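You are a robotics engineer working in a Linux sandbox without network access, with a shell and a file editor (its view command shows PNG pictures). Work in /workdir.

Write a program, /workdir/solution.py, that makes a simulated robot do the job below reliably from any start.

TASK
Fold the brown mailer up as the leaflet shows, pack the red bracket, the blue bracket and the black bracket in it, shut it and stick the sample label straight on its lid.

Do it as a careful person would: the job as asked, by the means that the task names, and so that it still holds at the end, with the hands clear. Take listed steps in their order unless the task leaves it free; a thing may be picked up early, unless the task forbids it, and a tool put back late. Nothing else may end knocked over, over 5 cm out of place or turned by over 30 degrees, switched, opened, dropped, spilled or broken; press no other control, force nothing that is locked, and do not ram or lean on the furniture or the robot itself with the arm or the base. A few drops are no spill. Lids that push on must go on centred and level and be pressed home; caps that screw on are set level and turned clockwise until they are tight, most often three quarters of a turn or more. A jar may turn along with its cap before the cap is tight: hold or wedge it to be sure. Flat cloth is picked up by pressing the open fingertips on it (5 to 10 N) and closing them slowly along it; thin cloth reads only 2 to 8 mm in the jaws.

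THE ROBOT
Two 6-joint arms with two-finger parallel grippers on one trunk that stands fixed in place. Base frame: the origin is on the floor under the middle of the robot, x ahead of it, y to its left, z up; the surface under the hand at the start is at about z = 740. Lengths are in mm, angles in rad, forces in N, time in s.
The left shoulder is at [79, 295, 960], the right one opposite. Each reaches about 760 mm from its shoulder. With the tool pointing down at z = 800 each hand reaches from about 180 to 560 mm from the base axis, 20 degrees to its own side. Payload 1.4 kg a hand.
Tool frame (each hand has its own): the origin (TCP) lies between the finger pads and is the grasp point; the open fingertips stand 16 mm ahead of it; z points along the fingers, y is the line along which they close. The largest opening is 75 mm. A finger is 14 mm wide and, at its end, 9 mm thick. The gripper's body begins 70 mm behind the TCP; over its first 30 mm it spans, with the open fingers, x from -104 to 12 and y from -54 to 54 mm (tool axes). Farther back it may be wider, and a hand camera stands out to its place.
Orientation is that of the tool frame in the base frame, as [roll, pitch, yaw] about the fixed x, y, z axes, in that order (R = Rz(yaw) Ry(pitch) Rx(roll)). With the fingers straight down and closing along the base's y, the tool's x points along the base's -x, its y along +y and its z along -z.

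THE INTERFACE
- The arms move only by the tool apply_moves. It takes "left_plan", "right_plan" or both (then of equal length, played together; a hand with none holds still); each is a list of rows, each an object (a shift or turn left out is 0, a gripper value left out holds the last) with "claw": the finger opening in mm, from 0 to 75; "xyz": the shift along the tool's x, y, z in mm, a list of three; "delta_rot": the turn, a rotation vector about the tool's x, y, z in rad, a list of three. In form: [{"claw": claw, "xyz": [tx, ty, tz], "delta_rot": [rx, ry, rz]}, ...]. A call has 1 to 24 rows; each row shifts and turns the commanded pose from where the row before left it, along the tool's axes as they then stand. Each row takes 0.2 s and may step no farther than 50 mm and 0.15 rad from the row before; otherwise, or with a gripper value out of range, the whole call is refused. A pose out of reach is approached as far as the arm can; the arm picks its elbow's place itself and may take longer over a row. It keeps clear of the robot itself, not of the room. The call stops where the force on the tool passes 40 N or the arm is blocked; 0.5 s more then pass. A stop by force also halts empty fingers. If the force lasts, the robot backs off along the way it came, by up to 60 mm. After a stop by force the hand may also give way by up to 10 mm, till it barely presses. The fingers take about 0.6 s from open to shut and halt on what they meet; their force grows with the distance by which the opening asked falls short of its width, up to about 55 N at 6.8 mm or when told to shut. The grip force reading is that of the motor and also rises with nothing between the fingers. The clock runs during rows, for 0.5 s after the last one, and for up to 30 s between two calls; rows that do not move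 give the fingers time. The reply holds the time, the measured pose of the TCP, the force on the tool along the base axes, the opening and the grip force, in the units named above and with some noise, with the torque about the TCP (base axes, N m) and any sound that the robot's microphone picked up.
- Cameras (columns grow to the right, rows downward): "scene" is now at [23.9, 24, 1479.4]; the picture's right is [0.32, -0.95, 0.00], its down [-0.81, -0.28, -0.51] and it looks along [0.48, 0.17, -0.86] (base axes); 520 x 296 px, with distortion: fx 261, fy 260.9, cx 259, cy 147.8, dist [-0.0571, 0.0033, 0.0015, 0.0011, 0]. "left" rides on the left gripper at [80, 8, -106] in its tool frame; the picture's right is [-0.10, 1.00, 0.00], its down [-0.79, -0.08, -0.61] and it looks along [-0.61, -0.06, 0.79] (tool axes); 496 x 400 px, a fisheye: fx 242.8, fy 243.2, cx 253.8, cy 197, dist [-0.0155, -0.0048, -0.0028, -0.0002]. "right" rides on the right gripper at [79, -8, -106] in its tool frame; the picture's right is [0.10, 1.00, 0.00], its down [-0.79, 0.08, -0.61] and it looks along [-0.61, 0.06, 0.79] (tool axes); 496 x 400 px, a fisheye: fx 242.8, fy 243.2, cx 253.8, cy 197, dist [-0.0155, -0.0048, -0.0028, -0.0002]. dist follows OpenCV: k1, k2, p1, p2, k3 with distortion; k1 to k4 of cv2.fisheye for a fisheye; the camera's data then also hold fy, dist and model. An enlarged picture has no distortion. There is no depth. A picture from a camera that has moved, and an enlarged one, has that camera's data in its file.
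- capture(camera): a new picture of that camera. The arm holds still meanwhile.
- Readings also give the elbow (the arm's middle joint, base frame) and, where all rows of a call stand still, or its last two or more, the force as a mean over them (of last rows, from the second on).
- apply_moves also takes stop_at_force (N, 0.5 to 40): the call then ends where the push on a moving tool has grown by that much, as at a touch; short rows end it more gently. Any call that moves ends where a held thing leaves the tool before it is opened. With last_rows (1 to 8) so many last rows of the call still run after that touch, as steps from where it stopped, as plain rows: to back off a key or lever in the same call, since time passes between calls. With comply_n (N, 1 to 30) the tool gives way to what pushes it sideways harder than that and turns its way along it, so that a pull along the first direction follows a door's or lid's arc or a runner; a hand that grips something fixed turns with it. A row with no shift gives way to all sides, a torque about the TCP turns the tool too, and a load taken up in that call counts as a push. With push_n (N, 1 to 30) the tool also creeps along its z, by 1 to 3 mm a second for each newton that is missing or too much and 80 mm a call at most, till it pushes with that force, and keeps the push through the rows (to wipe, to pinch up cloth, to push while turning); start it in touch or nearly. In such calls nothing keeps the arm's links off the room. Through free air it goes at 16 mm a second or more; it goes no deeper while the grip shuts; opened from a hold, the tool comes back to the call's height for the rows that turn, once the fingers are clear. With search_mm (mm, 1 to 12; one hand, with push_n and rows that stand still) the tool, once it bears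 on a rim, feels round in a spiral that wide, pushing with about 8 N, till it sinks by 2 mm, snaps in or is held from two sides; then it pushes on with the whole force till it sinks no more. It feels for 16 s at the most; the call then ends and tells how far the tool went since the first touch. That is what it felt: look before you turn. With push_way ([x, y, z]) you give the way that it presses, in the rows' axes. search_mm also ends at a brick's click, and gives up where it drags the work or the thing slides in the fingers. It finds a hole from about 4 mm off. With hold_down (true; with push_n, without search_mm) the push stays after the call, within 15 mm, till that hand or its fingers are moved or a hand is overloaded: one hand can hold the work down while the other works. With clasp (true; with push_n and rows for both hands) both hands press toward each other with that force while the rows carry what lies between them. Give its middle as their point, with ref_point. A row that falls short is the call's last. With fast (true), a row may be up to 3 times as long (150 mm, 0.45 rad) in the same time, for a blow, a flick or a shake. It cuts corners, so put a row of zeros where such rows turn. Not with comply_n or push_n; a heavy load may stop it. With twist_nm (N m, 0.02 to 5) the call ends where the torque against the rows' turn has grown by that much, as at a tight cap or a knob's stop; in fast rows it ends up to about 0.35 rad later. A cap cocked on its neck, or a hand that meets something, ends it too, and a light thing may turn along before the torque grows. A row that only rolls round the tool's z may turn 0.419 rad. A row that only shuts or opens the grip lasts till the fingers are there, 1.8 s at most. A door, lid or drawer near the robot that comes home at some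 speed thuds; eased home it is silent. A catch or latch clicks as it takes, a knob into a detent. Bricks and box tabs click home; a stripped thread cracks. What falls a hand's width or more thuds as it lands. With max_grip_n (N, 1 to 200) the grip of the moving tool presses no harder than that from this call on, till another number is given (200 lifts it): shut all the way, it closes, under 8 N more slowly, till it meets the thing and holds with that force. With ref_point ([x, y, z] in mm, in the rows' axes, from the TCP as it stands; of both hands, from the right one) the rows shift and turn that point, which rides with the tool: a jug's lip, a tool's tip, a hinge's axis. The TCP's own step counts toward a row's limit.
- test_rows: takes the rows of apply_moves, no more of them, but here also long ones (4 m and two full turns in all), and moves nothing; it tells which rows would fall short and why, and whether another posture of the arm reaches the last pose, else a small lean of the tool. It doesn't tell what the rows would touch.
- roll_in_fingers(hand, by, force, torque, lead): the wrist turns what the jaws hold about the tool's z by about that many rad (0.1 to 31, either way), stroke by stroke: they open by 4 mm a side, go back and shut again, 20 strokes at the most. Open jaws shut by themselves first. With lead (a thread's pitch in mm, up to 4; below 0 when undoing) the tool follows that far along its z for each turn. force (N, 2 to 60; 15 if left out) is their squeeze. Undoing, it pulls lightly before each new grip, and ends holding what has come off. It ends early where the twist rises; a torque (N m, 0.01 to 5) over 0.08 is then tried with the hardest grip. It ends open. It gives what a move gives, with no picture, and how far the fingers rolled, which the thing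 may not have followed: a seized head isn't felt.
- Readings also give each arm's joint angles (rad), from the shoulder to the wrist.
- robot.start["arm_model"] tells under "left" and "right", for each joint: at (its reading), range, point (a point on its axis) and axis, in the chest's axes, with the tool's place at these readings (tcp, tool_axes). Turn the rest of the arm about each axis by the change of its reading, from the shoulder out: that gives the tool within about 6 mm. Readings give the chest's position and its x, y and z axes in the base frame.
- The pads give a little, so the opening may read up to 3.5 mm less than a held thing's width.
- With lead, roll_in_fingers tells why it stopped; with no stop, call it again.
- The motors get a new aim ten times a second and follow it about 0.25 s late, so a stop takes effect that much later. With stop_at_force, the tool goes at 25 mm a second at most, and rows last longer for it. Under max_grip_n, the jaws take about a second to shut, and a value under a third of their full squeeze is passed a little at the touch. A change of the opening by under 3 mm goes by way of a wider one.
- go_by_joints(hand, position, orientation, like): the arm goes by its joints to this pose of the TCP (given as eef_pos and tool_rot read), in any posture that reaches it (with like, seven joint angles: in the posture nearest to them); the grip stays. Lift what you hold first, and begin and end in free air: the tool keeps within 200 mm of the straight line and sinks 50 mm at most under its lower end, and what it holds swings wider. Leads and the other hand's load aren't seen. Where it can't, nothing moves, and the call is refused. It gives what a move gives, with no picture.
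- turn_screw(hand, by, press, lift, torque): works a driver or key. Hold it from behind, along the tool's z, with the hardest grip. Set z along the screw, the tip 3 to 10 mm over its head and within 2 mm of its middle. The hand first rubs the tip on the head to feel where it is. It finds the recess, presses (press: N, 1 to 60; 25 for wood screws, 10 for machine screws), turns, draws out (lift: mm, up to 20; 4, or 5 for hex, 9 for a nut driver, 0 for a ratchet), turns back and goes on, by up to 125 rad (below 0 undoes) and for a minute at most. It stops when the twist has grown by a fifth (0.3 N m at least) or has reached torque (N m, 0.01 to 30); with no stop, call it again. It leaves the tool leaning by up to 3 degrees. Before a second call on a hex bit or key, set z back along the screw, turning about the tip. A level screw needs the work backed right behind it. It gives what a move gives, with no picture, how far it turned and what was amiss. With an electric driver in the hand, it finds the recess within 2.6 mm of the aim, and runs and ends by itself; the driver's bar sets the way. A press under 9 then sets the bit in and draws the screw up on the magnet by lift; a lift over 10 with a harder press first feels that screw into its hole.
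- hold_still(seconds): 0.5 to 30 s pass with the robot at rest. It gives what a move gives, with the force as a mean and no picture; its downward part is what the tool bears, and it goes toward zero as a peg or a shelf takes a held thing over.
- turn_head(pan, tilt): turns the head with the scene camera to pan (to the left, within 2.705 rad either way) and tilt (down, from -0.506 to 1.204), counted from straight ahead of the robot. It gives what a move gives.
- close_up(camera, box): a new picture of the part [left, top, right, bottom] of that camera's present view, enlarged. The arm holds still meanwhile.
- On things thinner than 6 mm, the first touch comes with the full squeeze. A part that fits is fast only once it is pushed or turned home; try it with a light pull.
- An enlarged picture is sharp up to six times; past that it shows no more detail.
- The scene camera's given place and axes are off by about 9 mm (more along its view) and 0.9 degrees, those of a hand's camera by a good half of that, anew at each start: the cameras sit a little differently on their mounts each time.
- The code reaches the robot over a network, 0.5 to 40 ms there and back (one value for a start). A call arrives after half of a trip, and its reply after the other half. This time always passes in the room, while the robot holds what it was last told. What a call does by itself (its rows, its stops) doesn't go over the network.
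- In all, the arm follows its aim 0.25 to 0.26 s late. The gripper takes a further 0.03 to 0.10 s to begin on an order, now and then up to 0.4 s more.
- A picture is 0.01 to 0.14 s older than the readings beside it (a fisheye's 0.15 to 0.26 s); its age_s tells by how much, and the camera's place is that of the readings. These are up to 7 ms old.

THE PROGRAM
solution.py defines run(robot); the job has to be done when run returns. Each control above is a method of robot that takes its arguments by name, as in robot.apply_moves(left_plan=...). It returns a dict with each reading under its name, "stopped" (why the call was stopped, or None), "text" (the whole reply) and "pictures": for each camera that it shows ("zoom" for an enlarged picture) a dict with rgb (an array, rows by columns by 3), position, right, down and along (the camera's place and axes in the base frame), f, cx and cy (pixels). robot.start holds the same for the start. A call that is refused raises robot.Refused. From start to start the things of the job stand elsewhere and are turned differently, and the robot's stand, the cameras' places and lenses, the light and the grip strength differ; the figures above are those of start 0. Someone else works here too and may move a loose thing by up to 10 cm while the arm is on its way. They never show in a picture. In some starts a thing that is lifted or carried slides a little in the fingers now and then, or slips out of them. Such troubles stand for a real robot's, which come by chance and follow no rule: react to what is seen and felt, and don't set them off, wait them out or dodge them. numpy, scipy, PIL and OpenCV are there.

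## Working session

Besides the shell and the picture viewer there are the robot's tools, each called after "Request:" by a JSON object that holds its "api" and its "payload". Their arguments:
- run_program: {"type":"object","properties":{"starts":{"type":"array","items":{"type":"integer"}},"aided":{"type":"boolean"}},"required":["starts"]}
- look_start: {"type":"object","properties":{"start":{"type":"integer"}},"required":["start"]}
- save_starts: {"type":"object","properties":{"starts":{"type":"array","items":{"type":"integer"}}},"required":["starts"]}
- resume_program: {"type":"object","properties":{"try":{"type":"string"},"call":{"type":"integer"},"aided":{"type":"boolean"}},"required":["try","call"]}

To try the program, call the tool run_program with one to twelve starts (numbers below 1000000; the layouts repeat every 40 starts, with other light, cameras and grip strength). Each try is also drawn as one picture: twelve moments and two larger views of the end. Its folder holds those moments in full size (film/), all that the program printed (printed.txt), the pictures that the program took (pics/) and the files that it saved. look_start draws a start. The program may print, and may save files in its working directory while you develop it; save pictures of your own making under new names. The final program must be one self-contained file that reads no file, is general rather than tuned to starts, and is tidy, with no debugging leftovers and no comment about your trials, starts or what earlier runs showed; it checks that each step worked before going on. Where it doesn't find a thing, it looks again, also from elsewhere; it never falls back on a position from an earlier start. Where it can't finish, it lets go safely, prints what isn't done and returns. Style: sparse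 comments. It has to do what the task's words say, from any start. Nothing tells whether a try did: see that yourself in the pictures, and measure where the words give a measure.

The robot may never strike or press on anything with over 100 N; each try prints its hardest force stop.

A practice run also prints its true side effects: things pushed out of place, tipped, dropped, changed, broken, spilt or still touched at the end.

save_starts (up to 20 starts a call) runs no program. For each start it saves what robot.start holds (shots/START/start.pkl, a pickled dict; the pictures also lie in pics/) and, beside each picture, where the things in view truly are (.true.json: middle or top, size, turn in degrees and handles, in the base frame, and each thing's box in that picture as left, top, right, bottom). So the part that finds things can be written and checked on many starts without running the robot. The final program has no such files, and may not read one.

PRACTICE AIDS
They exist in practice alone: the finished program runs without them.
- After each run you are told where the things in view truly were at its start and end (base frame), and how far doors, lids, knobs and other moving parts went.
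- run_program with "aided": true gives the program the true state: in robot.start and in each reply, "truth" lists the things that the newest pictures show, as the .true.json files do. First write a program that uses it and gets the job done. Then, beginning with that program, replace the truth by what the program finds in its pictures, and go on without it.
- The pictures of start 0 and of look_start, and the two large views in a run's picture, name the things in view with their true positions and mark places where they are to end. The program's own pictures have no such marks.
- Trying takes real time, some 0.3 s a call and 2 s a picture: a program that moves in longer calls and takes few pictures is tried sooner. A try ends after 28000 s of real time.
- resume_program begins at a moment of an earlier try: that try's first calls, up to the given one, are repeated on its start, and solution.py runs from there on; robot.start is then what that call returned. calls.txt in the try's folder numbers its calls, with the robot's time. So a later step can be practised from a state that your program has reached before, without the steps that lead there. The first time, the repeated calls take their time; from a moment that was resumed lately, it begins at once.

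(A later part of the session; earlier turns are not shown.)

```bash
cd /workdir; sed -n 430,850p src/n_job.py
```

```text
        rig.go(hand, [leg[0] for leg in legs[:2:-1] + legs[1::-1]], 8, 0.1, 0)
        self.expect({"front": 85})
        self.unpin(other(hand), pinned)

    def take_ear(self, hand):
        """Grips a back ear; while it lies flat, the other hand tilts the blank for that. Gives the legs to come."""
        holder, box = other(hand), self.box
        if box.angles["back"] < 30:
            legs = self.approach(lambda: [heeling(self.box, hand)], self.postures(levering(box, hand))[:2]).legs
            self.take(holder, legs[1], "front wall")
            self.rig.go(holder, legs[2], 10, 0.06)
            with self.as_if(heeled(self.box, hand)) as box:
                legs = self.approach(lambda: [levering(box, hand)], look=lambda _: None).legs
                self.take(hand, legs[1], "back ear")
                self.drop(holder, 30, 55)
                self.park(holder)
        else:
            legs = self.approach(lambda: [levering(self.box, hand)]).legs
            self.take(hand, legs[1], "back ear")
        return legs[2:-1]

    def set_back(self):
        rig, hand = self.rig, self.make_room(back_work(self.box))
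        helper, legs = other(hand), self.take_ear(hand)
        raising, holding, relaxing = legs[:-7], legs[-7:-3], legs[-3:]
        self.expect({"back": 85, hand + " back ear": -5})
        rig.go(hand, raising, 8, 0.06)
        try:
            with self.as_if(pitched(self.box, *RAISE[-1][:2])) as box:
                mate = np.r_[posture(rig[hand]), postures(rig[hand], holding)]
                legs = self.approach(lambda: [crushing(box, helper)], mate, lambda _: None).legs
                self.enter(helper, legs[1])
                rig.move(6, 0.06, **{hand: holding[:3], helper: legs[2:4] + [(legs[4][0], 0, legs[3][2])]})
                rig.press(helper, legs[4])
                rig.wait(8)
                rig.move(6, 0.06, **{hand: holding[3], helper: legs[5]})
                rig.go(helper, legs[6], 12, rest=0)
                self.park(helper)
        finally:
            if not rig[helper].push.any():
                rig.go(hand, relaxing, 8, 0.06)
        self.drop(hand, 24, 50)

    # ------------------------------------------------------------ the sides

    def tuck_ear(self, side, name):
        legs = self.approach(lambda: [tucking(self.box, side, name)]).legs
        self.enter(side, legs[1])
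        self.rig.go(side, legs[2:])
        self.rig.wait(6)
        self.rig.go(side, [leg[0] for leg in legs[-2:-5:-1]] + [backed(legs[-4][0], 60)], 8, 0.1, 0)
        self.expect({name: 82})
        self.observe(side)

    def curl(self, side, effort):
        legs = self.approach(lambda: [curling(self.box, side, effort)]).legs
        self.rig.go(side, legs[1:-3], 5)
        self.rig.wait(5)
        self.rig.go(side, legs[-3:], 10, rest=0)
        self.expect({side + " outer": 3, side + " top": 45, side + " inner": 14})
        self.observe(side)

    def lift(self, side):
        legs = self.approach(lambda: [lifting(self.box, side)]).legs
        self.take(side, legs[1], "inner wall")
        self.rig.go(side, legs[2:-2], 5)
        self.rig.wait(6)
        self.rig.go(side, legs[-2], 8, rest=0)
        self.drop(side, 40, 45)
        self.expect({side + " outer": 40, side + " top": 26, side + " inner": 6})
        self.observe(side)

    def square(self, side, name):
        legs = self.approach(lambda: [squaring(self.box, side, name)]).legs
        self.take(side, legs[1], name)
        self.rig.go(side, legs[2], 3, rest=5)
        self.rig.go(side, legs[2][0], rest=0)
        self.drop(side, 24, 50)
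        self.expect({name: 88, name.split()[1]: 86}, 6)

    def roll(self, side):
        rig, legs = self.rig, self.approach(lambda: [rolling(self.box, side)]).legs
        self.enter(side, legs[1])
        self.expect({side + " outer": 90, side + " top": 78, side + " inner": 100}, 40)
        for leg in legs[2:len(ROLL)] + legs[len(ROLL):-len(LEAVE)] * 3:
            if self.home(side) or not rig.strive(side, leg, 5):
                break
        rig.go(side, legs[-len(LEAVE):], 8, rest=0)
        self.observe(side)

    def seat(self, side):
        legs = self.approach(lambda: [seating(self.box, side)]).legs
        self.rig.go(side, legs[1:3], 4, rest=5)
        self.rig.go(side, legs[3:], 8, rest=0)

    def home(self, side):
        """Whether both tabs of the side in hand have been heard to click into their slots."""
        self.tabs[side] += self.rig.clicks
        self.rig.clicks = 0
        return self.tabs[side] >= 2

    def rolled(self, side):
        return self.box.angles[side + " outer"] > 80 and self.box.angles[side + " inner"] > 85

    def close_side(self):
        sides = [side for side in SIDES if side not in self.locked]
        sides = [side for side in sides if max(self.box.angles[name] for name in EARS[side]) > 50] or sides
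        side = next((side for side in sides if self.rolled(side)), None)
        try:
            if side is None:
                side = self.make_room(side_work(self.box, sides),
                                      [side_work(self.box, [side]) for side in sides] if len(sides) > 1 else ())
                self.fold_side(side)
            for _ in range(2):
                if self.rolled(side) and not self.home(side):
                    self.seat(side)
        finally:
            if side and self.home(side):
                self.locked.append(side)
                self.box = locked(self.box, side)

    def fold_side(self, side):
        pinned = self.pin(lambda: side_pin(self.box, other(side)), self.postures(rolling(self.box, side)))
        for name in EARS[side] * 2:
            if self.box.angles[name] < 65:
                self.tuck_ear(side, name)
        if min(self.box.angles[name] for name in EARS[side]) < 55:
            raise Failed("an ear doesn't stay in")
        for effort in (1, 1.25, 1.5, None):
            if sum(self.box.angles[name] for name in flap(side)) > 40:
                break
            if not effort:
                raise Failed("a side flap stays flat")
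            self.curl(side, effort)
        if self.box.angles[side + " outer"] < 22:
            self.lift(side)
        for name in EARS[side]:
            if self.box.angles[PANELS[name].parent] < 84 and self.choose([squaring(self.box, side, name)]).room > -3:
                self.square(side, name)
        self.roll(side)
        self.unpin(other(side), pinned)

    # ------------------------------------------------------------ the brackets

    def carry(self, colour, ends):
        """Moves a bracket to one of the poses that ends() gives."""
        def make():
            return [moving(hand, colour, self.brackets[colour], self.lies[colour], ends(), self.box.raised(), **manner)
                    for hand in HANDS for manner in MANNERS]

        rig, ways = self.rig, self.approach(make, look=lambda hand: self.seek_bracket(colour, hand, "scene"))
        hand, legs, shift, before = ways.hand, ways.legs, np.eye(4), self.box.pose
        self.take(hand, legs[1], colour + " bracket")
        try:
            rig.go(hand, legs[2][0], 12)
            self.travel(hand, legs[3][0], 0, ways.but)
            if rig[hand].width > 1 and self.in_box(ways.ends[ways.way]):
                self.observe(hand)
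                shift = self.box.pose @ inv(before)
                self.travel(hand, shift @ legs[3][0], 0, ways.but)
            if rig[hand].width < 1:
                raise Failed("the %s bracket has slipped out of the fingers" % colour)
        except Failed:
            if rig[hand].width > 1:
                self.travel(hand, legs[2][0], 0, ways.but)
                rig.go(hand, legs[1][0], 8)
            raise
        rig.go(hand, shift @ legs[4][0], 8)
        rig.grip(hand, max(legs[4][1], rig[hand].width + 12))
        rig.go(hand, shift @ legs[5][0], 12, rest=0)
        self.place_bracket(colour, shift @ ways.ends[ways.way], self.lies[colour])
        self.park(hand)
        self.observe()
        self.spot(colour, "scene")

    def shelve(self, colour):
        """Sets a bracket aside to the right, within easy reach."""
        spots = np.array([flat(x, y, rad(yaw)) for x in range(260, 521, 20) for y in range(-420, -59, 20) for yaw in (-90, -50)])
        corners = spread(spots, cuboid((-12, 12), (-33, 33), [30]))
        free = np.min([self.bench.distance(corners, but=[colour]), corners[..., 0].min(1) - self.bench.front + 20,
                       np.linalg.norm(spots[:, None, :3, 3] - self.box.cloud()[::5], axis=-1).min(1) - 40], 0)
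        worth = np.minimum(free, 45) - spots[:, 1, 3] / 8 - np.abs(spots[:, 0, 3] - 380) / 12 - 99 * (free < 22)
        spots = spots[np.argsort(-worth)[:6]]
        self.carry(colour, lambda: np.r_[spots, spots @ flat(0, 0, np.pi, 0)])

    def pack(self):
        for colour in list(self.brackets):
            self.spot(colour, "scene")
        colour = min(self.brackets, key=lambda c: (not self.in_box(self.brackets[c]), self.brackets[c][0, 3]))
        again = self.in_box(self.brackets[colour])
        if not self.packed and not again:
            self.make_room(packing_work(self.box), [flap_work(self.box)])
        x = max(SLOTS, key=lambda x: min([34] + [abs(x - taken) for taken in self.packed.values()]))
        try:
            self.carry(colour, lambda: slots(self.box, x))
        except Cramped:
            self.withdraw()
            if not again:
                return self.shelve(colour)
        corners = at(inv(self.box.pose) @ self.brackets[colour], np.vstack(BRACKET[self.lies[colour]]))
        clear = corners[:, 1].min() > -47 and np.abs(corners[:, 0]).max() < 70
        if self.in_box(self.brackets[colour]) and (clear or again):
            self.packed[colour] = corners[:, 0].mean()
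            del self.brackets[colour]

    # ------------------------------------------------------------ the lid

    def bend(self, hand, name):
        legs = self.approach(lambda: [bending(self.box, hand, name)]).legs
        self.take(hand, legs[1], name)
        self.rig.go(hand, legs[2:6 if name == "tuck" else 5], 5, 0.08, 3)
        if name == "tuck":
            self.rig.wait(4)
        self.rig.go(hand, legs[6 if name == "tuck" else 5:-2], 5, 0.08, 0)
        self.drop(hand, 30, 50)
        self.expect({name: 53 if name == "tuck" else 35})
        self.observe(hand)

    def fold_wing(self, hand, pinching):
        """Ends with the wing pinched against the lid. The other hand, if it holds on, takes up the push."""
        rig, name, holder = self.rig, hand + " wing", other(hand)
        if self.box.angles[name] < 20:
            self.bend(hand, name)
        legs = self.approach(lambda: [folding(self.box, hand)]).legs
        hold, claw, share = rig[holder].aim, rig[holder].claw, rig[holder].claw == 0
        self.enter(hand, legs[1])
        pinching.append(hand)
        rig.move(5, 0.1, 1, **{hand: legs[2:-1], holder: [(hold, claw, -leg[2] * share) for leg in legs[2:-1]]})
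        rig.move(3, 0.1, 2, **{hand: legs[-1], holder: hold})
        rig.wait(6)
        self.expect({name: 170 if rig[hand].width < 12 else 100}, 8)

    def let_go(self, hand):
        arm = self.rig[hand]
        self.expect({hand + " wing": 103})
        self.rig.go(hand, (shifted(arm.aim, self.box.frame("lid")[:3, 2] * 27), 75), 5, rest=0)
        self.rig.go(hand, backed(arm.aim, 70), 10, rest=0)

    def tip_lid(self, hand):
        rig, legs = self.rig, self.choose([tipping(self.box, hand, self.rig[hand].aim[None])]).legs
        poses = np.array([leg[0] for leg in legs[:4]])
        count = int(np.cumprod(leeway(rig[hand], self.bench, poses, 6) > 0).sum())
        if count > 2:
            rig.go(hand, legs[1:count], 5, rest=2)
            rig.wait(4)
            rig.go(hand, legs[4 if count == 4 else 1][0], 5, rest=0)
            self.expect({"lid": 25 if count == 4 else 15})

    def fold_flaps(self):
        holder = self.make_room(flap_work(self.box), [shutting_work(self.box), self.label_work()])
        worker, pinching, holds = other(holder), [], self.box.angles[holder + " wing"] < 20
        if holds:
            legs = self.approach(lambda: [holding(self.box, holder)], self.postures(folding(self.box, worker))).legs
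            self.take(holder, legs[1], "lid")
        try:
            self.fold_wing(worker, pinching)
            if holds:
                self.drop(holder, 30, 70)
            if self.box.angles["tuck"] < 40:
                self.bend(holder, "tuck")
            self.fold_wing(holder, pinching)
            self.let_go(pinching.pop(0))
            self.park(worker)
            if self.box.angles["lid"] < 12:
                self.tip_lid(holder)
        finally:
            for hand in pinching:
                self.let_go(hand)

    def shutting_hand(self):
        """The mailer is moved only if it must be, for its tipped lid leaves few grips."""
        work = shutting_work(self.box)
        rooms = {hand: min(ways.choose(self.rig, self.bench).room for ways in needs) for hand, (_, needs) in work.items()}
        hand = max(rooms, key=rooms.get)
        if rooms[hand] - self.dislike(self.box.pose) > -4:
            return hand
        try:
            return self.make_room(work)
        except Cramped:
            self.withdraw()
            return hand

    def steer_tuck(self, hand, line):
        rig, legs = self.rig, self.approach(lambda: [shutting(self.box, hand, line)]).legs
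        planned, deeper = self.box.pose, 0

        def adjusted(pose, claw, push, share=1.0):
            return self.box.pose @ shifted(inv(planned) @ pose, Y * deeper * share), claw, push

        for leg in legs[1:6]:
            rig.go(hand, leg, 5)
        self.expect({"lid": 148 - self.box.angles["back"], "tuck": 98}, 15)
        for _ in range(4):
            self.observe(hand)
            lack = 7 - tuck_end(self.box)[1]
            if lack < 1.5:
                break
            deeper += min(lack, 6)
            rig.go(hand, adjusted(*legs[5]), 3, rest=2)
            self.expect({name: self.box.angles[name] for name in ("lid", "tuck")}, 8)
        rig.go(hand, adjusted(*legs[6]), 4)
        for leg, share in zip(legs[7:10], (0.5, 0.2, 0)):
            rig.go(hand, adjusted(*leg, share), 3, rest=2)
        rig.go(hand, [rig[hand].aim, adjusted(*legs[10], 0)], 6, rest=0)
        self.expect({"lid": 92, "tuck": 88}, 30)

    def shut(self):
        rig, hand = self.rig, self.shutting_hand()
        stop = other(hand)
        legs = self.approach(lambda: [backing(self.box, stop)], self.postures(shutting(self.box, hand))).legs
        pose, ahead = legs[1][0], -self.box.pose[:3, 1]
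        self.enter(stop, shifted(pose, Z * 4 - ahead * 4))
        pose = shifted(pose, ahead * 9)
        rig.go(stop, [shifted(pose, Z * 3), pose, (pose, 0, -12 * Z)], 4)
        self.box = self.box.moved(shifted(self.box.pose, ahead * 5))
        self.steer_tuck(hand, at(inv(self.box.pose) @ pose, TIP)[0])
        clear = shifted(pose, Z * 5 - ahead * 15)
        rig.go(stop, [pose, clear, backed(clear, 40)], 8, rest=0)
        self.observe(hand)

    def press_lid(self):
        rig, ways = self.rig, self.approach(lambda: [pressing(self.box, hand) for hand in HANDS])
        self.enter(ways.hand, ways.legs[1])
        rig.go(ways.hand, ways.legs[2:4], 4, rest=2)
        rig.wait(6)
        rig.go(ways.hand, ways.legs[4:], 8, rest=0)
        self.expect({"lid": 181 - self.box.angles["back"]}, 10)
        self.pressed = True

    # ------------------------------------------------------------ the label

    def label_work(self):
        box, bench, work = closed(self.box), self.bench.without(*self.brackets), Work(LID_PLACE)
        for hand in HANDS:
            ways = labelling(box.moved(flat(0, 2000, 0)), hand, self.label)
            if ways.rooms(self.rig[hand], bench, None, ways.steps[:4]).max() > 2:
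                good = ways.rooms(self.rig[hand], bench, None, ways.steps[:4]) > 2
                ways = labelling(box, hand, self.label)
                ways.steps = [(poses[good], *more) for poses, *more in ways.steps[4:]]
                work[hand] = [box], [ways, dabbing(other(hand), label_place(box), [(0, 24), (0, -24)])]
        return work or shutting_work(self.box)

    def stick(self):
        rig = self.rig
        ways = self.approach(lambda: [labelling(self.box, hand, self.label) for hand in HANDS],
                             look=lambda hand: self.seek("label", self.spot_label, hand, "scene"))
        hand, legs, place = ways.hand, ways.legs, ways.places[ways.way]
        helper = other(hand)
        self.enter(hand, legs[1])
        rig.go(hand, legs[1])
        rig.grip(hand, 0, 2)
        rig.go(hand, legs[2:4], 5)
        self.travel(hand, legs[4][0], 0, ways.but, True)
        if self.sight_label("scene", self.label[:3, 3]) is not None:
            raise Failed("the label has stayed on its feeder")
        rig.go(hand, legs[5], 5, rest=2)
        fingers = at(rig[hand].pose, hand_points(14))
        dab = self.approach(lambda: [dabbing(helper, place, [(0, 24)], fingers)], look=lambda _: None).legs
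        rig.go(helper, [dab[1], (dab[1][0], 0, -6 * Z)], 5, rest=2)
        rig.go(hand, legs[6], 3, rest=2)
        rig.go(hand, legs[7:9], 4, rest=2)
        rig.go(hand, legs[9], 12, rest=0)
        self.park(hand)
        rig.go(helper, [dab[1][0], dab[0]], rest=0)
        spots = [(0, 6), (0, -12), (0, -30), (-20, -30), (20, -30), (20, 28), (-20, 28)]
        legs = self.approach(lambda: [dabbing(helper, place, spots)], look=lambda _: None).legs
        for above, (pose, _, _) in zip(legs[::2], legs[1::2]):
            rig.go(helper, [above, pose, (pose, 0, -5 * Z)], 8, rest=2)
            rig.go(helper, [pose, above], 8, rest=0)
        self.park(helper)
        self.observe()
        if self.label_on_lid() is None:
            raise Failed("the label isn't to be seen on the lid")
        self.labelled = True

    # ------------------------------------------------------------ the whole

    def pending(self):
        """The next thing to do, in words, and the step that does it."""
        angles = self.box.angles
        if not self.locked and max(angles[name] for names in EARS.values() for name in names) < 40:
            if angles["front"] < 42:
                return "raise the front wall", self.lift_front
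            if angles["front"] < 79:
                return "set the front wall upright", self.set_front
            if angles["back"] < 79:
                return "set the back wall upright", self.set_back
        if len(self.locked) < 2:
            return "close the sides", self.close_side
        if self.brackets:
            return "pack the brackets", self.pack
        _, inside, above = tuck_end(self.box)
        if inside < -4 or above > -4:
            if angles["lid"] < 45 and (min(angles["left wing"], angles["right wing"]) < 84 or angles["tuck"] < 35):
                return "fold the wings and the tuck", self.fold_flaps
            return "shut the lid", self.shut
        if not self.pressed or angles["back"] + angles["lid"] < 176:
            return "press the lid home", self.press_lid
        if not self.labelled:
            return "stick the label on", self.stick
        return None, None

    def work(self):
        tries = {}
        while True:
            what, step = self.pending()
            tries[what] = tries.get(what, 0) + 1
            if what is None:
                return
            if tries[what] > 8:
                raise Failed("couldn't " + what)
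            try:
                step()
                self.park(*HANDS)
            except self.troubles as trouble:
                print("While trying to %s: %s" % (what, trouble))
                if isinstance(trouble, Cramped):
                    self.shunned.append(self.box.pose)
                self.doubt = dict.fromkeys(self.box.angles, 25)
                self.withdraw()
            self.observe()
```

```bash
cd /workdir; cat src/m_watch.py; cat exp/dev.py; cat tmp/cfg_full.py; head -20 tmp/ed1.py; cat sub.py
```

```text
# ---------------------------------------------------------------- keeping track of things

def finger_solids(arm):
    return [at(arm.pose, (block.corners + Y * arm.width / 2) * (1, s, 1)) for block in FINGER for s in (1, -1)]


def arm_solids(arm):
    """Convex pieces that together cover an arm."""
    joints = [at(link, p) for link, p in zip(arm.links(arm.q), arm.points)]
    ball = unit(vec(*[p for p in product((-1, 0, 1), repeat=3) if any(p)]))
    centres = balls(arm, arm.pose)[LINKS]
    limbs = [np.r_[a + ball * 50, b + ball * 45] for a, b in zip(joints[1:3], joints[2:4])]
    return (finger_solids(arm) + [at(arm.pose, block.corners) for block in BODY] + limbs
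            + [c + ball * (r + 3) for c, r in zip(centres, RADII[LINKS]) if np.isfinite(c).all()])


class Watch:
    """What is known of the things on the bench."""

    def __init__(self, robot):
        self.rig = Rig(robot)
        self.bench, self.box, self.label = Bench(), None, None
        self.brackets, self.lies, self.doubt, self.locked = {}, {}, {}, []

    def look(self, camera, points=None, pad=8):
        """A view, and the parts of the robot that stand in it."""
        view = self.rig.look(camera, None if points is None or camera != "scene" else zoom_box(self.rig, points, pad))
        view.robot = [solid for hand, arm in self.rig.arms.items()
                      for solid in (finger_solids(arm) if hand == camera else arm_solids(arm))]
        return view

    def expect(self, angles, doubt=20):
        self.box = self.box.bent(angles)
        self.doubt.update(dict.fromkeys(angles, doubt))

    def in_box(self, pose):
        return (np.abs(at(inv(self.box.pose), pose[:3, 3])[:2]) < (WALL_X, WALL_Y)).all()

    def place_bracket(self, colour, pose, lies=False):
        self.bench = self.bench.without(colour)
        self.brackets[colour], self.lies[colour] = pose, lies
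        if not self.in_box(pose):
            self.bench.put(colour, pose, *np.c_[BRACKET[lies].min((0, 1)), BRACKET[lies].max((0, 1))])

    def place_label(self, pose):
        self.label = pose
        self.bench.put("feeder", pose, *FEEDER)
        self.bench.put("label", pose, (-32, 32), (-42, 40), (-8, 8))

    def sight_bracket(self, colour, camera, near=None):
        """A bracket's pose and whether it lies on its side, or None."""
        view = self.look(camera, None if near is None else near + cuboid((-130, 130), (-130, 130), [0]), 0)
        hidden = self.bench.solids("tray", "fixtures", "feeder") * (colour != "red")
        rough = find_bracket(view, colour, view.robot + hidden, near)
        if rough is None:
            return None
        if self.in_box(rough):
            rough = shifted(rough, Z * CARD)
            view.robot += [self.box.cloud([name]) for name in ("front", "left inner", "right inner")]
        *found, share = fit_bracket([view], colour, rough, hidden)
        return found if share > 0.2 else None

    def spot(self, colour, *cameras, wide="scene"):
        """Finds a bracket anew: near its last place with the cameras, else anywhere. Tells whether it was seen."""
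        for camera in (*cameras, None):
            near = self.brackets[colour] if camera else (self.sight_bracket(colour, wide) or [None])[0]
            found = None if near is None else self.sight_bracket(colour, camera or wide, near[:3, 3])
            if found:
                self.place_bracket(colour, *found)
                return True
        return False

    def sight_label(self, camera, near=None):
        view = self.look(camera, None if near is None else near + cuboid((-130, 130), (-130, 130), [0]), 0)
        found = [on_feeder(view, pose) for pose in find_label(view, near=near)]
        return next((pose for pose in found if pose is not None), None)

    def spot_label(self, *cameras, wide="scene"):
        for camera in (*cameras, None):
            near = self.label if camera else self.sight_label(wide)
            found = None if near is None else self.sight_label(camera or wide, near[:3, 3])
            if found is not None:
                self.place_label(found)
                return True
        return False

    def label_on_lid(self):
        """The label's pose from where it should be on the lid, or None."""
        place = label_place(self.box)
        found = find_label(self.look("scene", self.box.cloud(), 12), place[2, 3], place[:3, 3])
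        return inv(place) @ found[0] if found else None

    def views(self, hand, pad=8):
        return [self.look(camera, self.box.cloud(), pad) for camera in ("scene", *([hand] if hand else HANDS))]

    def observe(self, hand=None):
        """Reads the mailer's pose and folds from the head's camera and from a hand's, or both hands'."""
        doubt = {name: self.doubt.get(name, 3) for name in CREASES}
        for side in self.locked:
            doubt.update(dict.fromkeys(flap(side) + EARS[side], 1))
        for pad, reach in ((8, 3), (50, 5), (300, 6)):
            box, left, tally = match([Sight(view, self.box) for view in self.views(hand, pad)], self.box, doubt, reach)
            moved = distances(box.pose, self.box.pose)
            if lost(tally) < 0.3:
                self.box, self.doubt = box, {name: d for name, d in left.items() if d > 7}
                if moved < 35 and pad < 300:
                    return
        if lost(tally) >= 0.3:
            raise Lost("the mailer doesn't lie on the bench as it should")
import pickle, base64, zlib, time
np.set_printoptions(suppress=True,linewidth=200,precision=2)
_call=Rig.call
def _counted(self,name,**a):
    self.ncalls=getattr(self,'ncalls',0)+1
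    r=_call(self,name,**a)
    odd=[l for l in r['text'].split('\n') if not l.startswith(('clock','left_','right_','chest','head pan','taken','stops so far')) and 'joints allow' not in l and 'times; it has' not in l]
    if odd or r['stopped']: print('  [%d]'%self.ncalls,' | '.join(odd).replace('; the commanded pose is now the measured one','').replace(', approached as far as the arm can','')[:200])
    if 'truth' in r: self.truth=r['truth']
    return r
Rig.call=_counted
def dump(obj,name,calls):
    class P(pickle.Pickler):
        def persistent_id(s,o):
            if o is ROBOT[0]: return 'robot'
            if isinstance(o,type) and o.__name__ in MINE: return o.__name__
    with open(name+'.state','wb') as f: P(f).dump(obj)
def undump(data,robot):
    import io
    class U(pickle.Unpickler):
        def persistent_load(s,k): return robot if k=='robot' else globals()[k]
    ROBOT[0]=robot
    return U(io.BytesIO(data)).load()
ROBOT=[object()]; MINE=('Rig','Arm','Eye','Box','Bench','Job','View')
STOP=(); MAXFAIL=5; STEPS=26; UNAIDED=True; SEEN=(); WATCHED=[]
def prepare(job):
    trace(job,('haul','pry_front','set_front','set_back','close_side','pack','fold_flaps','shut','press_lid','stick'))
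    import traceback
    tr=Job.travel
    def travel(self,hand,pose,claw,but=(),high=False):
        tr(self,hand,pose,claw,but,high)
        if high: record(self,'held',[self.look('scene',pose[:3,3]+cuboid((-110,110),(-110,110),[-20])),self.look(hand),self.look(other(hand))],hand=hand,pose=self.rig[hand].pose,box=self.box.pose)
    Job.travel=travel
import sys; sys.path.insert(0,'/workdir')
from sub import sub
import re
def cut(p,a,b,new):
    import glob
    f=glob.glob('/workdir/src/%s_*.py'%p)[0]; s=open(f).read(); i=s.index(a); j=s.index(b,i) if b else len(s); open(f,'w').write(s[:i]+new+s[j:])
cut('g','def curling(','def lifting(','''# The trailing finger's place (x, z), the opening, the pushes inward and down.
CURL = ((225, 22, 75, 0, 0), (224, 0, 75, 0, 5), (213, 0, 75, 6.5, 3), (211, 16, 75, 6.5, 0), (205, 31, 75, 5.5, 0),
        (194, 44, 66, 4, 0), (178, 52, 50, 3, 0), (160, 54, 32, 1.5, 0), (142, 48, 26, 1.5, 0),
        (175, 52, 55, 0, 0), (197, 54, 72, 0, 0), (200, 100, 72, 0, 0))


def curling(box, side, effort=1.0):
    """One finger's pad walks the side flap's end up and in, which breaks its upper creases."""
    s = SIDES[side]
    lean, = options((15, 24, 33))
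    ways, r = Ways(side, lean / 6), tipped(X, lean) @ tipped(Y, s * 6) @ attitude(-90)
    inward, rest = -s * box.pose[:3, 0], box.raised(flap(side))
    for x, z, claw, force, down in CURL:
        ways.add(box.pose @ tip_at(r, vec(s * x, -10, z), vec(8, toward(r[0], s * X) * claw / 2, 16)), claw,
def sub(p,a,b,n=1):
    p=p if '/' in p else __import__('glob').glob('/workdir/src/%s_*.py'%p)[0]
    s=open(p).read(); assert s.count(a)==n,(p,a[:60],s.count(a)); open(p,'w').write(s.replace(a,b))
```

```bash
cd /workdir; cat exp/aid.py; cat lg.py; cat tmp/cfg_curl.py; cat tmp/s2d.py; cat exp/dry.py | head -80
```

```text
NAMES={'front wall':'front','back wall':'back','lid':'lid','tuck':'tuck','tuck flap':'tuck','lid tuck':'tuck'}
for _s in SIDES: NAMES.update({_s+' outer wall':_s+' outer',_s+' wall top':_s+' top',_s+' inner wall':_s+' inner',_s+' front ear':_s+' front ear',_s+' back ear':_s+' back ear',_s+' lid wing':_s+' wing'})
MINE=MINE+('Watch',)
def pz(T): return '(%.0f %.0f %.0f)'%(*T[:2,3],np.degrees(yaw_of(T)))
def sh(n): return ''.join(w[0] for w in n.split()) if ' ' in n else n
def tpose(t,z=TABLE): return flat(*t['centre'][:2],rad(t['yaw']),z)
_look=Watch.look
def _look2(self,camera,points=None,pad=8):
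    v=_look(self,camera,points,pad); v.truth=getattr(self.rig,'truth',[]); v.arms={h:(a.pose,a.q.copy(),a.width) for h,a in self.rig.arms.items()}
    return v
Watch.look=_look2
def record(self,kind,views,**more):
    out=[dict(png=cv2.imencode('.png',v.pic['rgb'][...,::-1])[1].tobytes(),pic={k:x for k,x in v.pic.items() if k!='rgb'},cam=v.cam,camera=v.camera,tone=self.rig.eyes[v.camera].tone,robot=v.robot,truth=v.truth) for v in views]
    with open('obs.pkl','ab') as f: pickle.dump(dict(kind=kind,call=self.rig.ncalls,views=out,blocks=dict(self.bench.blocks),front=self.bench.front,gauge=getattr(self,'gauge',None),locked=list(self.locked),packed=list(self.packed),step=getattr(self,'step',''),**more),f)
def true_box(self,views):
    ang=dict(getattr(self,'true',self.box).angles); pose=None; tilt=0; seen=set()
    for v in views:
        for t in v.truth:
            n=t['name'].replace('brown mailer ','')
            if 'now' in t and n in NAMES: ang[NAMES[n]]=t['now']; seen.add(NAMES[n])
            if t['name']=='brown mailer': pose=tpose(t); tilt=t['tilt']
    if pose is None: pose=self.box.pose
    else:
        if not hasattr(self,'gauge'): self.gauge=self.box.pose@inv(pose); print('gauge',at(self.gauge,pose[:3,3])-pose[:3,3],np.degrees(yaw_of(self.gauge)).round(1))
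        pose=self.gauge@pose
    for n in ang:
        if n not in seen and self.doubt.get(n,0)>6: ang[n]=self.box.angles[n]
    b=Box(pose,ang); b.tilt=tilt; b.seen=seen
    return b
def telling(self,old,new,hand):
    d=distances(new.pose,old.pose); s=' '.join('%s=%.0f'%(sh(k),v) for k,v in new.angles.items() if abs(v-getattr(self,'said',{}).get(k,0))>2.5)
    self.said=dict(getattr(self,'said',{}),**{k:v for k,v in new.angles.items() if abs(v-getattr(self,'said',{}).get(k,0))>2.5})
    if s or d>4: print('   #%d'%self.rig.ncalls,(pz(new.pose)+' d%.0f'%d if d>4 else ''),'tilt%d'%new.tilt if new.tilt>2 else '',s)
def _observe(self,hand=None):
    views=self.views(hand); more=[]; b=true_box(self,views)
    for n in [n for n,d in self.doubt.items() if d>6][:4]:
        if n not in b.seen:
            x,y,z=b.cloud([n]).mean(0); self.rig.call('turn_head',pan=float(np.arctan2(y,x)),tilt=float(min(1.2,np.arctan2(1479-z,np.hypot(x,y)-30))))
            more.append(self.look('scene')); b=true_box(self,views+more)
    if more: self.rig.call('turn_head',pan=0.1,tilt=1.035)
    record(self,'box',views,hand=hand,prior=(self.box.pose,dict(self.box.angles),dict(self.doubt)),true=(b.pose,b.angles,b.seen,b.tilt))
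    telling(self,self.box,b,hand); self.true=b; self.box=Box(b.pose,b.angles); self.doubt={n:d for n,d in self.doubt.items() if n not in b.seen and d<24}
_real=Watch.observe
def _observe_un(self,hand=None):
    seen=[]; old,doubt=self.box,dict(self.doubt); self.look=lambda *b:(seen.append(Watch.look(self,*b)),seen[-1])[1]
    try: _real(self,hand)
    finally:
        del self.look
        new=self.box; new.tilt=0; err=''
        if any(v.truth for v in seen):
            self.box=old; b=self.true=true_box(self,seen); self.box=new; new.tilt=b.tilt
            err=' '.join('%s:%.0f/%.0f'%(sh(k),new.angles[k],b.angles[k]) for k in b.seen if abs(new.angles[k]-b.angles[k])>(7 if k.split()[-1] not in ('top','inner') else 14) and not (k.split()[0] in self.locked and 'wing' not in k))
            if distances(new.pose,b.pose)>6: err+=' pose%s'%pz(b.pose)
            record(self,'box',seen,hand=hand,prior=(old.pose,dict(old.angles),doubt),true=(b.pose,b.angles,b.seen,b.tilt))
        else: record(self,'box',seen,hand=hand,prior=(old.pose,dict(old.angles),doubt),true=(new.pose,new.angles,set(),0))
        telling(self,old,new,hand)
        if err or len(seen)>3: print('   ERR#%d'%self.rig.ncalls,err,'%dviews'%len(seen) if len(seen)>3 else '')
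Watch.observe=_observe_un if globals().get('UNAIDED') else _observe
_lol=Watch.label_on_lid
def _lol2(self):
    p=_lol(self); print('   label',None if p is None else '%s %.1f'%(p[:2,3].round(),np.degrees(wrap(yaw_of(p),np.pi)))); return p
Watch.label_on_lid=_lol2
_approach=Job.approach
def _approach2(self,make,mate=None,look=None):
    import traceback
    f=traceback.extract_stack()[-2].name
    try: w=_approach(self,make,mate,look)
    except Failed: print('   in',f); raise
    if w.room<4: print('   %s %s room %.0f'%(f,w.hand,w.room))
    return w
Job.approach=_approach2
_fp=Job.find_place
def _fp2(self,works,wishes=()):
    t=time.time(); p=_fp(self,works,wishes)
    print('   place',pz(p) if distances(p,self.box.pose)>1 else 'stay','%.0f'%self.rate(self.bench,works,p[None],-12)[0],['%.0f'%self.rate(self.bench,[w],p[None],-12)[0] for w in wishes],'%.0fs'%(time.time()-t)); return p
Job.find_place=_fp2
_pending=Job.pending
def _pending2(self):
    what,step=_pending(self); self.step=step.__name__ if step else 'end'; self.nstep=getattr(self,'nstep',0)+1
    self.rig.last=None; dump(self,'s%d'%self.rig.ncalls,0)
    print('%s #%d %.0fs'%(self.step,self.rig.ncalls,time.time()-T0))
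    if self.step in STOP or self.nfail>=MAXFAIL or self.nstep>STEPS: raise SystemExit
    return what,step
Job.pending=_pending2
_wd=Job.withdraw; Job.nfail=0
def _wd2(self):
    self.nfail+=1; print('   withdraw #%d'%self.rig.ncalls); self.rig.look('scene',zoom_box(self.rig,self.box.cloud(),30)); _wd(self)
Job.withdraw=_wd2
for _n in ('sight_bracket','sight_label'):
    def _w(self,*a,_f=getattr(Watch,_n),_n=_n):
        seen=[]; self.look=lambda *b: (seen.append(Watch.look(self,*b)),seen[-1])[1]
        try: p=_f(self,*a)
        finally: del self.look
        record(self,_n,seen,args=a,found=p); r=p
        if p is not None and _n=='sight_bracket':
            if p[1]: print('   lies',a[0])
            p=p[0]
        name=a[0]+' bracket' if _n=='sight_bracket' else 'sample label'; t=[t for t in seen[0].truth if t['name']==name]
        if p is None: print('   no',name,'in',seen[0].camera)
        elif t and hasattr(self,'gauge'):
            e=inv(self.gauge@tpose(t[0],p[2,3]))@p; a=np.degrees(wrap(yaw_of(e),np.pi))
            if np.abs(e[:2,3]).max()>5 or abs(a)>10: print('   %s in %s off'%(name,seen[0].camera),e[:2,3].round(),a.round())
        return r
    setattr(Watch,_n,_w)
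import sys,io
STEPS=globals().get('STEPS',99)
STOP=globals().get('STOP',()); MAXFAIL=globals().get('MAXFAIL',2)
def run(robot):
    global T0,print; T0=time.time()
    import builtins; print=lambda *a,**k: builtins.print(*a,**dict(dict(file=open('log.txt','a')),**k))
    try:
        if 'STATE' in globals():
            jobs=[undump(zlib.decompress(base64.b64decode(S)),robot) for S in STATE]
            job=min(jobs,key=lambda j:sum(np.abs(j.rig[h].q-np.array(robot.start[h+'_joint angles'])[JOINTS]).sum() for h in HANDS)); job.nfail=job.nstep=0; job.rig.ncalls0=job.rig.ncalls
            if 'prepare' in globals(): prepare(job)
        else:
            ROBOT[0]=robot; job=Job(robot); job.get_ready(); job.observe()
            if 'prepare' in globals(): prepare(job)
        job.work()
    except SystemExit: pass
    except Failed as e: print('GAVE UP',e)
    except Exception:
        import traceback; print(traceback.format_exc())
def fine(job,names):
    import traceback
    f=Rig.go
    def go(self,hand,legs,step=6.0,turn=0.07,rest=1):
        st=[x.name for x in traceback.extract_stack()]
        if isinstance(legs,list) and any(n in st for n in names) and 'approach' not in st:
            for k,l in enumerate(legs): f(self,hand,l,step,turn,rest*(k==len(legs)-1))
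        else: f(self,hand,legs,step,turn,rest)
    Rig.go=go
def trace(job,names,cams=None,tag=''):
    "prints after every move of these Job methods"
    import traceback
    for fn in ('move','grip','wait'):
        def w(self,*a,_f=getattr(Rig,fn),_fn=fn,**k):
            r=_f(self,*a,**k); st=[f for f in traceback.extract_stack() if f.name in names]
            if st and not any(f.name in ('travel','approach') for f in traceback.extract_stack()):
                hs=[h for h in HANDS if h in k or (_fn=='grip' and a[0]==h)] or [getattr(job,'lasthand','left')]; h=job.lasthand=hs[0]; A=self[h]; n=self.ncalls
                b=job.box
                if any(f.name in globals().get('SEEN',()) for f in traceback.extract_stack()): b=job.true=true_box(job,[job.look(h)])
                B=inv(b.pose); e=rotvec((B@A.pose)[:3,:3]@(B@A.aim)[:3,:3].T)
                print('#%d %s'%(n,_fn[0]),h[0],at(B@A.pose,TIP).round(),'err',(at(B@A.pose,TIP)-at(B@A.aim,TIP)).round(),np.degrees(e).round(),'w%.1f/%.0f g%.0f F%.0f'%(A.width,A.claw,A.squeeze,np.linalg.norm(A.force)),
                      ' '.join('%s=%.0f'%(sh(k),b.angles[k]) for k in WATCHED if k in getattr(b,'seen',[]) and abs(b.angles[k])>2.5),'d%.0f t%d'%(distances(b.pose,job.box.pose),getattr(b,'tilt',0)),file=open('trace.txt','a'))
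            return r
        setattr(Rig,fn,w)
import sys,re
run=sys.argv[1]; a=int(sys.argv[2]) if len(sys.argv)>2 else 0; b=int(sys.argv[3]) if len(sys.argv)>3 else 99999
out='';n=0;last=None;rep=0
for l in open('runs/%s/log.txt'%(run if '_' in run else run.replace(':','_start'))):
    m=re.search(r'[#\[](\d+)',l); n=int(m[1]) if m and ('#' in l or l.strip().startswith('[')) else n
    if not a<=n<=b or 'held thing left' in l or l.startswith('gauge'): continue
    top=not l.startswith(' '); l=re.sub(r' +',' ',l.strip())
    for x,y in (('While trying to','WTT'),(r'stopped in row \d+ ',''),('the force on the tool passed its limit at 40 N.*','40N'),('; the commanded pose.*',''),(r'hand out of reach: row [\d, ]+\(row \d+: ',''),('the arm would meet the other arm','meet'),(r' \(1 is at the shoulder\)',''),(r'; short by ([\d.]+) mm.*',r' \1'),('leant on something, up to','leant'),('the ','')): l=re.sub(x,y,l)
    if l.startswith('['):
        key=re.sub(r'[\d.]+','',l)
        if key==last and 'click' not in l: rep+=1; continue
        last=key
    if l.startswith('ERR'):
        key=re.sub(r'[\d.]+','',l)
        if key==globals().get('le'): continue
        le=key
    if l.startswith('#') and not re.search('=|tilt',l) and int(re.search(r' d(\d+)',l)[1])<10: continue
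    if rep: out+='(x%d)'%(rep+1); rep=0
    out+=('\n' if top else '; ')+l[:130]
print('==',run,out)
STOP=(); MAXFAIL=5; STEPS=26; UNAIDED=True
VAR={'A':dict(),'B':dict(N=10,c=6),'C':dict(N=13,c=9),'D':dict(N=10,c=6,lean=3),'E':dict(N=10,c=6,lean=0,claw=0),
     'G':dict(N=10,c=6,step=1.5,rest=3),'H':dict(N=10,c=6,step=25,rest=3),'I':dict(N=10,c=6,lean=11),'J':dict(N=10,c=6,fw=3),'K':dict(N=10,c=6,down=7,rest=3)}
def trial(job,side,pinned,fw0,name,N=6.5,c=0,lean=6,claw=75,step=5,rest=0,fw=None,down=3):
    rig,box,s=job.rig,job.box,SIDES[side]; A=rig[side]; o=other(side)
    r=tipped(X,fw0 if fw is None else fw)@tipped(Y,s*lean)@attitude(-90); inward=-s*box.pose[:3,0]
    tip=vec(8,toward(r,s*X)*(claw/2 if claw else -9),16)
    P=lambda x,z,f=0,d=0:(box.pose@tip_at(r,vec(s*x,-10,z),tip),claw,inward*f-Z*d)
    if leeway(A,job.bench,np.array([P(225,22)[0],P(213,0)[0]]),claw).min()<0: print(side,name,'noreach'); return
    hold=lambda f:(pinned[0],pinned[1],pinned[2]-inward*f)
    where=lambda:at(inv(box.pose)@A.pose,tip)*(s,1,1)
    rig.go(side,P(225,22),10,rest=0); rig.go(side,P(224,0,0,5),5,rest=0); a=where()
    rig.move(5,0.07,rest,**{side:P(213,0,N,down),o:hold(c)}); b=where()
    rig.go(side,P(211,18,N,0),step,rest=2); e=where(); ang=np.degrees(rotvec(box.pose[:3,:3].T@A.pose[:3,:3]@r.T))
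    v=job.look(side); t=true_box(job,[v]); B=Box(np.eye(4),t.angles); h=at(B.frame(side+' inner'),(55.6,0,0))[2]-1.5
    print(side,name,'OK ' if h>8 else 'bad','h%.0f'%h,[round(t.angles[n]) for n in flap(side)],a.round(1),b.round(1),e.round(1),ang.round(),'d%.0f'%distances(t.pose,box.pose),'#%d'%rig.ncalls)
    if h>8: rig.go(side,P(213,2,N/2,0),5,rest=0)
    else: rig.go(side,P(213,22,0,0),8,rest=0)
    rig.move(8,0.07,0,**{side:P(225,22 if h<=8 else 4),o:hold(0)})
    if distances(t.pose,box.pose)>2.5: rig.go(side,P(225,22),10,rest=0); job.observe(side)
def prepare(job):
    k=int(abs(job.box.pose[0,3])*10)
    for side in SIDES:
      try:
        legs=job.pin(lambda: side_pin(job.box,other(side)),job.postures(curling(job.box,side))); P=job.rig[other(side)]; pinned=(P.aim,P.claw,P.push)
        w=job.approach(lambda:[curling(job.box,side)]); fw=(15,24,33)[w.way]; print('fw',fw,pz(job.box.pose))
        names=list(VAR); names=names[k%10:]+names[:k%10]; k+=5
        for n in names: trial(job,side,pinned,fw,n,**VAR[n])
        job.rig.go(side,shifted(job.rig[side].aim,Z*60),12); job.unpin(other(side),legs); job.park(*HANDS); job.observe()
      except job.troubles as e: print('trouble',e); job.withdraw(); job.observe()
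    raise SystemExit
import numpy as np
R=np.radians
def D(a): return np.stack([-np.cos(R(a))*-1,np.sin(R(a))],-1)   # y toward back; angle 90 = up, 180 = forward
def crs(a,b): return a[...,0]*b[...,1]-a[...,1]*b[...,0]
def pts(yb,be,la,th):
    B=np.stack([yb+56.6,1.5+0*yb],-1); H=B+57.9*D(be); A=H+110.1*D(be+la); E=A+51*D(be+la+th); return B,H,A,E
def sim(way,n=300,seed=0,lid0=(0,30),err=3.0,verbose=False,mu=None,rate=40):
    "way: rows (y,z,tilt,gap,fy,fz,steps) for finger 1's inner edge"
    g=np.random.default_rng(seed); U=lambda a,b:g.uniform(a,b,n)
    be=U(83,90); la=U(*lid0); th=U(50,57); yb=np.zeros(n); rb=82+0*be; rl=la.copy(); rt=th.copy(); fr=U(85,91.5)
    ks=U(0.7,1.2); W=U(2.2,4); mf=U(0.4,0.9) if mu is None else mu+0*be; e=g.normal(0,err,(n,2)); et=g.normal(0,1.5,n); dead=U(1,2.5)
    rows=way(be,la,th,fr); off=np.zeros((n,2)); S={}; clear=np.full(n,np.nan); thmax=th.copy(); tip=np.zeros(n); peak=np.zeros(n)
    K=4.0
    for i in range(1,len(rows)):
        a,b=rows[i-1],rows[i]; m=int(b[6]*rate)
        for s in range(1,m+1):
            y,z,tl,gap,fy,fz=[a[k]+(b[k]-a[k])*s/m for k in range(6)]
            t=tl+et; ax=np.stack([np.sin(R(t)),-np.cos(R(t))],-1); cl=np.stack([np.cos(R(t)),np.sin(R(t))],-1); gap=(gap+0*be)[:,None]
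            P1=np.stack([y+0*be,z+0*be],-1)+e+off; P2=P1+cl*gap; O1=P1-cl*9; O2=P2+cl*9
            B,H,A,E=pts(yb,be,la,th); F0=np.stack([yb-56.6,1.5+0*yb],-1); F1=F0+56.3*D(180-fr)
            Q=np.zeros((n,4)); Fh=np.zeros((n,2))
            def put(body,p,f):
                nonlocal Fh
                if body=='h': Fh+=f; return
                Q[:,0]+=f[:,0]
                if body in 'lt': Q[:,1]+=crs(p-B,f); Q[:,2]+=crs(p-H,f)
                if body=='t': Q[:,3]+=crs(p-A,f)
            C=[(p,'h',s0,s1,bd,1.5,mf) for p in (P1,O1,P2,O2) for s0,s1,bd in ((A,E,'t'),(H,A,'l'))]
            C+=[(p,bd,s0,s1,'h',1.5,mf) for p,bd in ((A,'l'),(E,'t')) for s0,s1 in ((P1,P1-ax*60),(P2,P2-ax*60),(P1,O1),(P2,O2))]
            C+=[(F1,'b',A,E,'t',3,0.45),(E,'t',F0,F1,'b',3,0.45),(P1,'h',F0,F1,'b',1.5,mf),(O1,'h',F0,F1,'b',1.5,mf),(F1,'b',P1,O1,'h',1.5,mf),(F1,'b',P1,P1-ax*60,'h',1.5,mf)]
            for k,(p,bp,s0,s1,bs,r,mu_) in enumerate(C):
                d=s1-s0; L=np.linalg.norm(d,axis=1); u=np.clip(((p-s0)*d).sum(1)/L,0,L); c=s0+d*(u/L)[:,None]; v=p-c; dist=np.linalg.norm(v,axis=1)+1e-9
                pen=np.maximum(r+1-dist,0)
                if not pen.any(): S.pop(k,None); continue
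                N=K*pen*(1+pen); anchor=S.get(k,u); anchor=np.clip(anchor,u-mu_*N/K,u+mu_*N/K); S[k]=anchor
                f=v/dist[:,None]*N[:,None]-d/L[:,None]*(K*(u-anchor))[:,None]; put(bp,p,f); put(bs,p,-f)
            soft=lambda x,c:np.sign(x)*np.maximum(np.abs(x)-c,0)
            down=np.maximum(Fh[:,1],-1)
            yb=yb+soft(Q[:,0],0.45*(W+down))*0.035
            be=np.clip(be+soft(Q[:,1]-7*(be-rb),60)*0.0002,83,92)
            la=np.minimum(la+soft(Q[:,2]-6.5*ks*(la-rl),26)*0.0002,182-be); th=th+soft(Q[:,3]-6*ks*(th-rt),24)*0.0016
            rl+=np.maximum(0.58*la-rl,0)*0.003*40/rate; rt+=np.maximum(0.58*th-rt,0)*0.003*40/rate
            F=Fh+np.stack([fy+0*be,fz+0*be],-1); fa=(F*ax).sum(1)-0.9*(off*ax).sum(1); fc=(F*cl).sum(1)-0.3*(off*cl).sum(1)
            off=off+ax*(soft(fa,dead*1.3)*0.04)[:,None]+cl*(soft(fc,dead)*0.04)[:,None]
            new=np.isnan(clear)&(E[:,1]<F1[:,1]+3.5); clear=np.where(new,E[:,0]-F1[:,0]-3,clear); thmax=np.maximum(thmax,th)
            peak=np.maximum(peak,np.linalg.norm(Fh,axis=1))
        if verbose: print(i,' '.join('%s %s'%(k,np.percentile(v,(5,50,95)).round(p).tolist()) for k,v,p in (('slope',be+la,0),('th',th,0),('yb',yb,0),('Fy',-Fh[:,0],1),('Fz',-Fh[:,1],1),('Ein',E[:,0]-F1[:,0]-3,0),('Ez',E[:,1]-F1[:,1]-3,0))))
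    ok=(E[:,0]>F1[:,0])&(E[:,1]<45)
    return dict(ok=ok,clear=clear,thmax=thmax,yb=yb,peak=peak,e=e,mf=mf,slope=be+la)
def station(be,la,th,d1,tilt,gap=None,push=(0,0),steps=6,sink=0):
    B,H,A,E=pts(0*be,be,la,th); u=D(be+la+th); nrm=np.stack([u[...,1],-u[...,0]],-1); P1=A+d1*u+2.5*nrm
    cl=np.array([np.cos(R(tilt)),np.sin(R(tilt))]); P1=P1+nrm*np.maximum(9*(nrm@cl),0)[...,None]
    if gap is None:
        w=D(be+la); nl=np.stack([w[...,1],-w[...,0]],-1); gap=np.minimum((2.5-sink-((P1-H)*nl).sum(-1))/(nl@cl),75)
    return (P1[...,0],P1[...,1],tilt,gap,*push,steps)
def report(r): 
    c=np.nan_to_num(r['clear'],nan=-30); print('ok %.2f  clear>1 %.2f'%(r['ok'].mean(),(c>1).mean()),'clear',np.percentile(c,(2,10,50,90)).round(),'thmax',np.percentile(r['thmax'],(10,50,90)).round(),'yb',np.percentile(r['yb'],(5,50,95)).round(),'peak',np.percentile(r['peak'],(50,95)).round(1),'slope',np.percentile(r['slope'],(5,50)).round())
if __name__=='__main__':
    def way(be,la,th,fr):
        S=lambda sl,t,*a,**k:station(be,np.maximum(la,sl-be),t+0*be,*a,**k)
        rows=[S(0,th-16,38,40,75),S(0,th,38,40,75,steps=3),S(120,62,38,30,75,steps=8,push=(0,-1)),S(130,75,38,20,75,push=(0,-2)),S(137,92,38,15,push=(0,-3)),S(143,106,38,15,push=(0,-4)),S(151,108,38,20,push=(0,-4)),S(160,106,36,28,push=(0,-4))]
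        print([np.median(r[3]).round() for r in rows])
        z=0*be
        rows+=[(-30-60*.94+z,78-60*.34+z,20,60,0,-4,6),(-30-60*.94+z,61-60*.34+z,20,60,0,-6,6)]
        return rows
    report(sim(way,verbose=True,rate=120))
"dry run with ideal physics"
exec(open('/workdir/tmp/t2.py').read().split("if __name__")[0])
import traceback
class Refused(Exception): pass
def dry(n,angles=None,pose=None,locked_=(),packed=False):
    j=mkjob(n,not packed); rig=j.rig; rig.robot=types.SimpleNamespace(Refused=Refused)
    if angles: j.box=Box(pose if pose is not None else j.box.pose,angles)
    for s in locked_: j.locked.append(s); j.box=locked(j.box,s)
    if packed: j.packed=dict(zip(BRACKETS,SLOTS))
    def play(rows,restore=True):
        for h,(p,c) in rows[-1].items():
            a=rig[h]; a.command=p; a.claw=c; a.q=a.want; a.width=max(c,3); a.squeeze=9
        if any(f.name=='roll' for f in traceback.extract_stack()): rig.clicks+=0.2
    rig.play=play; rig.call=lambda *a,**k: None
    j.observe=lambda hand=None: None; j.spot=lambda *a: True; j.spot_label=lambda *a: True; j.sight_label=lambda *a: None; j.label_on_lid=lambda: np.eye(4)
    ap=j.approach
    def approach(make,mate=None,look=None):
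        t=time.time(); w=ap(make,mate,look); print('   %s/%s %s room %.0f %.0fs'%(*[f.name for f in traceback.extract_stack()[-3:-1]],w.hand,w.room,time.time()-t),flush=True); return w
    j.approach=approach; fp=j.find_place
    def find_place(works,wishes=()):
        t=time.time(); p=fp(works,wishes); print('   place',pz(p),'%.0f'%j.rate(j.bench,works,p[None],-12)[0],['%.0f'%j.rate(j.bench,[w],p[None],-12)[0] for w in wishes],'%.0fs'%(time.time()-t)); return p
    j.find_place=find_place; pe=j.pending
    def pending():
        w,s=pe(); print(w,pz(j.box.pose),flush=True); return w,s
    j.pending=pending
    return j
if __name__=='__main__':
    j=dry(int(sys.argv[1])); j.work()
```

```bash
cd /workdir; grep -n "go_by_joints" runs/129_start78/calls.txt | cut -c1-200 | head -20; grep -h -E "^\s+\[" runs/129_start*/log.txt | sed -E 's/[0-9.]+/N/g' | cut -c1-170 | sort | uniq -c | sort -rn | head -30
```

```text
2:2 2.6 s go_by_joints
3:3 3.7 s go_by_joints
    208   [N] the left forearm leant on something, up to N N
     71   [N] stopped in row N (left hand): the held thing left the tool
     14   [N] right hand out of reach: row N (row N: the arm would meet the other arm; short by N mm and N rad)
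      8   [N] stopped in row N (right hand): the held thing left the tool
      7   [N] stopped in row N (left hand): the force on the tool passed its limit at N N (the readings are from after the stop)
      7   [N] heard: click, click
      5   [N] the left forearm leant on something, up to N N | stopped in row N (right hand): the held thing left the tool
      4   [N] the right forearm leant on something, up to N N
      4   [N] right hand out of reach: row N (row N: joint N at its end (N is at the shoulder); short by N mm and N rad)
      3   [N] left hand out of reach: row N (row N: the arm would meet the other arm; short by N mm and N rad)
      2   [N] stopped in row N (right hand): the force on the tool passed its limit at N N (the readings are from after the stop)
      1   [N] the left forearm leant on something, up to N N | stopped in row N (left hand): the arm was blocked (forearm on the other arm)
      1   [N] the left forearm leant on something, up to N N | heard: click, click
      1   [N] stopped in row N (left hand): the arm was blocked (hand on something outside)
      1   [N] left hand out of reach: row N (row N: the arm would meet the other arm; short by N mm and N rad) | the left forearm leant on something, up to N N
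      1   [N] left hand out of reach: row N (row N: the arm can't take that pose from this posture; short by N mm and N rad) | the left forearm leant on something, up to N N
```

```bash
cd /workdir; grep -c "leant" runs/129_start*/log.txt; for s in runs/129_start*; do grep -m2 -n "leant" $s/log.txt | cut -c1-200 | sed "s|^|$s |"; done; grep -c "go_by_joints" runs/129_start*/calls.txt
```

```text
runs/129_start40/log.txt:38
runs/129_start42/log.txt:0
runs/129_start44/log.txt:90
runs/129_start46/log.txt:0
runs/129_start47/log.txt:23
runs/129_start49/log.txt:0
runs/129_start52/log.txt:0
runs/129_start56/log.txt:0
runs/129_start59/log.txt:0
runs/129_start62/log.txt:0
runs/129_start76/log.txt:0
runs/129_start78/log.txt:70
runs/129_start40 51:  [452] the left forearm leant on something, up to 5 N
runs/129_start40 52:  [453] the left forearm leant on something, up to 9 N
runs/129_start44 52:  [612] the left forearm leant on something, up to 7 N
runs/129_start44 53:  [613] the left forearm leant on something, up to 10 N
runs/129_start47 102:  [824] the left forearm leant on something, up to 6 N
runs/129_start47 103:  [825] the left forearm leant on something, up to 9 N
runs/129_start78 50:  [476] the left forearm leant on something, up to 6 N
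runs/129_start78 51:  [477] the left forearm leant on something, up to 9 N
runs/129_start40/calls.txt:2
runs/129_start42/calls.txt:2
runs/129_start44/calls.txt:2
runs/129_start46/calls.txt:2
runs/129_start47/calls.txt:2
runs/129_start49/calls.txt:2
runs/129_start52/calls.txt:2
runs/129_start56/calls.txt:2
runs/129_start59/calls.txt:2
runs/129_start62/calls.txt:2
runs/129_start76/calls.txt:2
runs/129_start78/calls.txt:2
```

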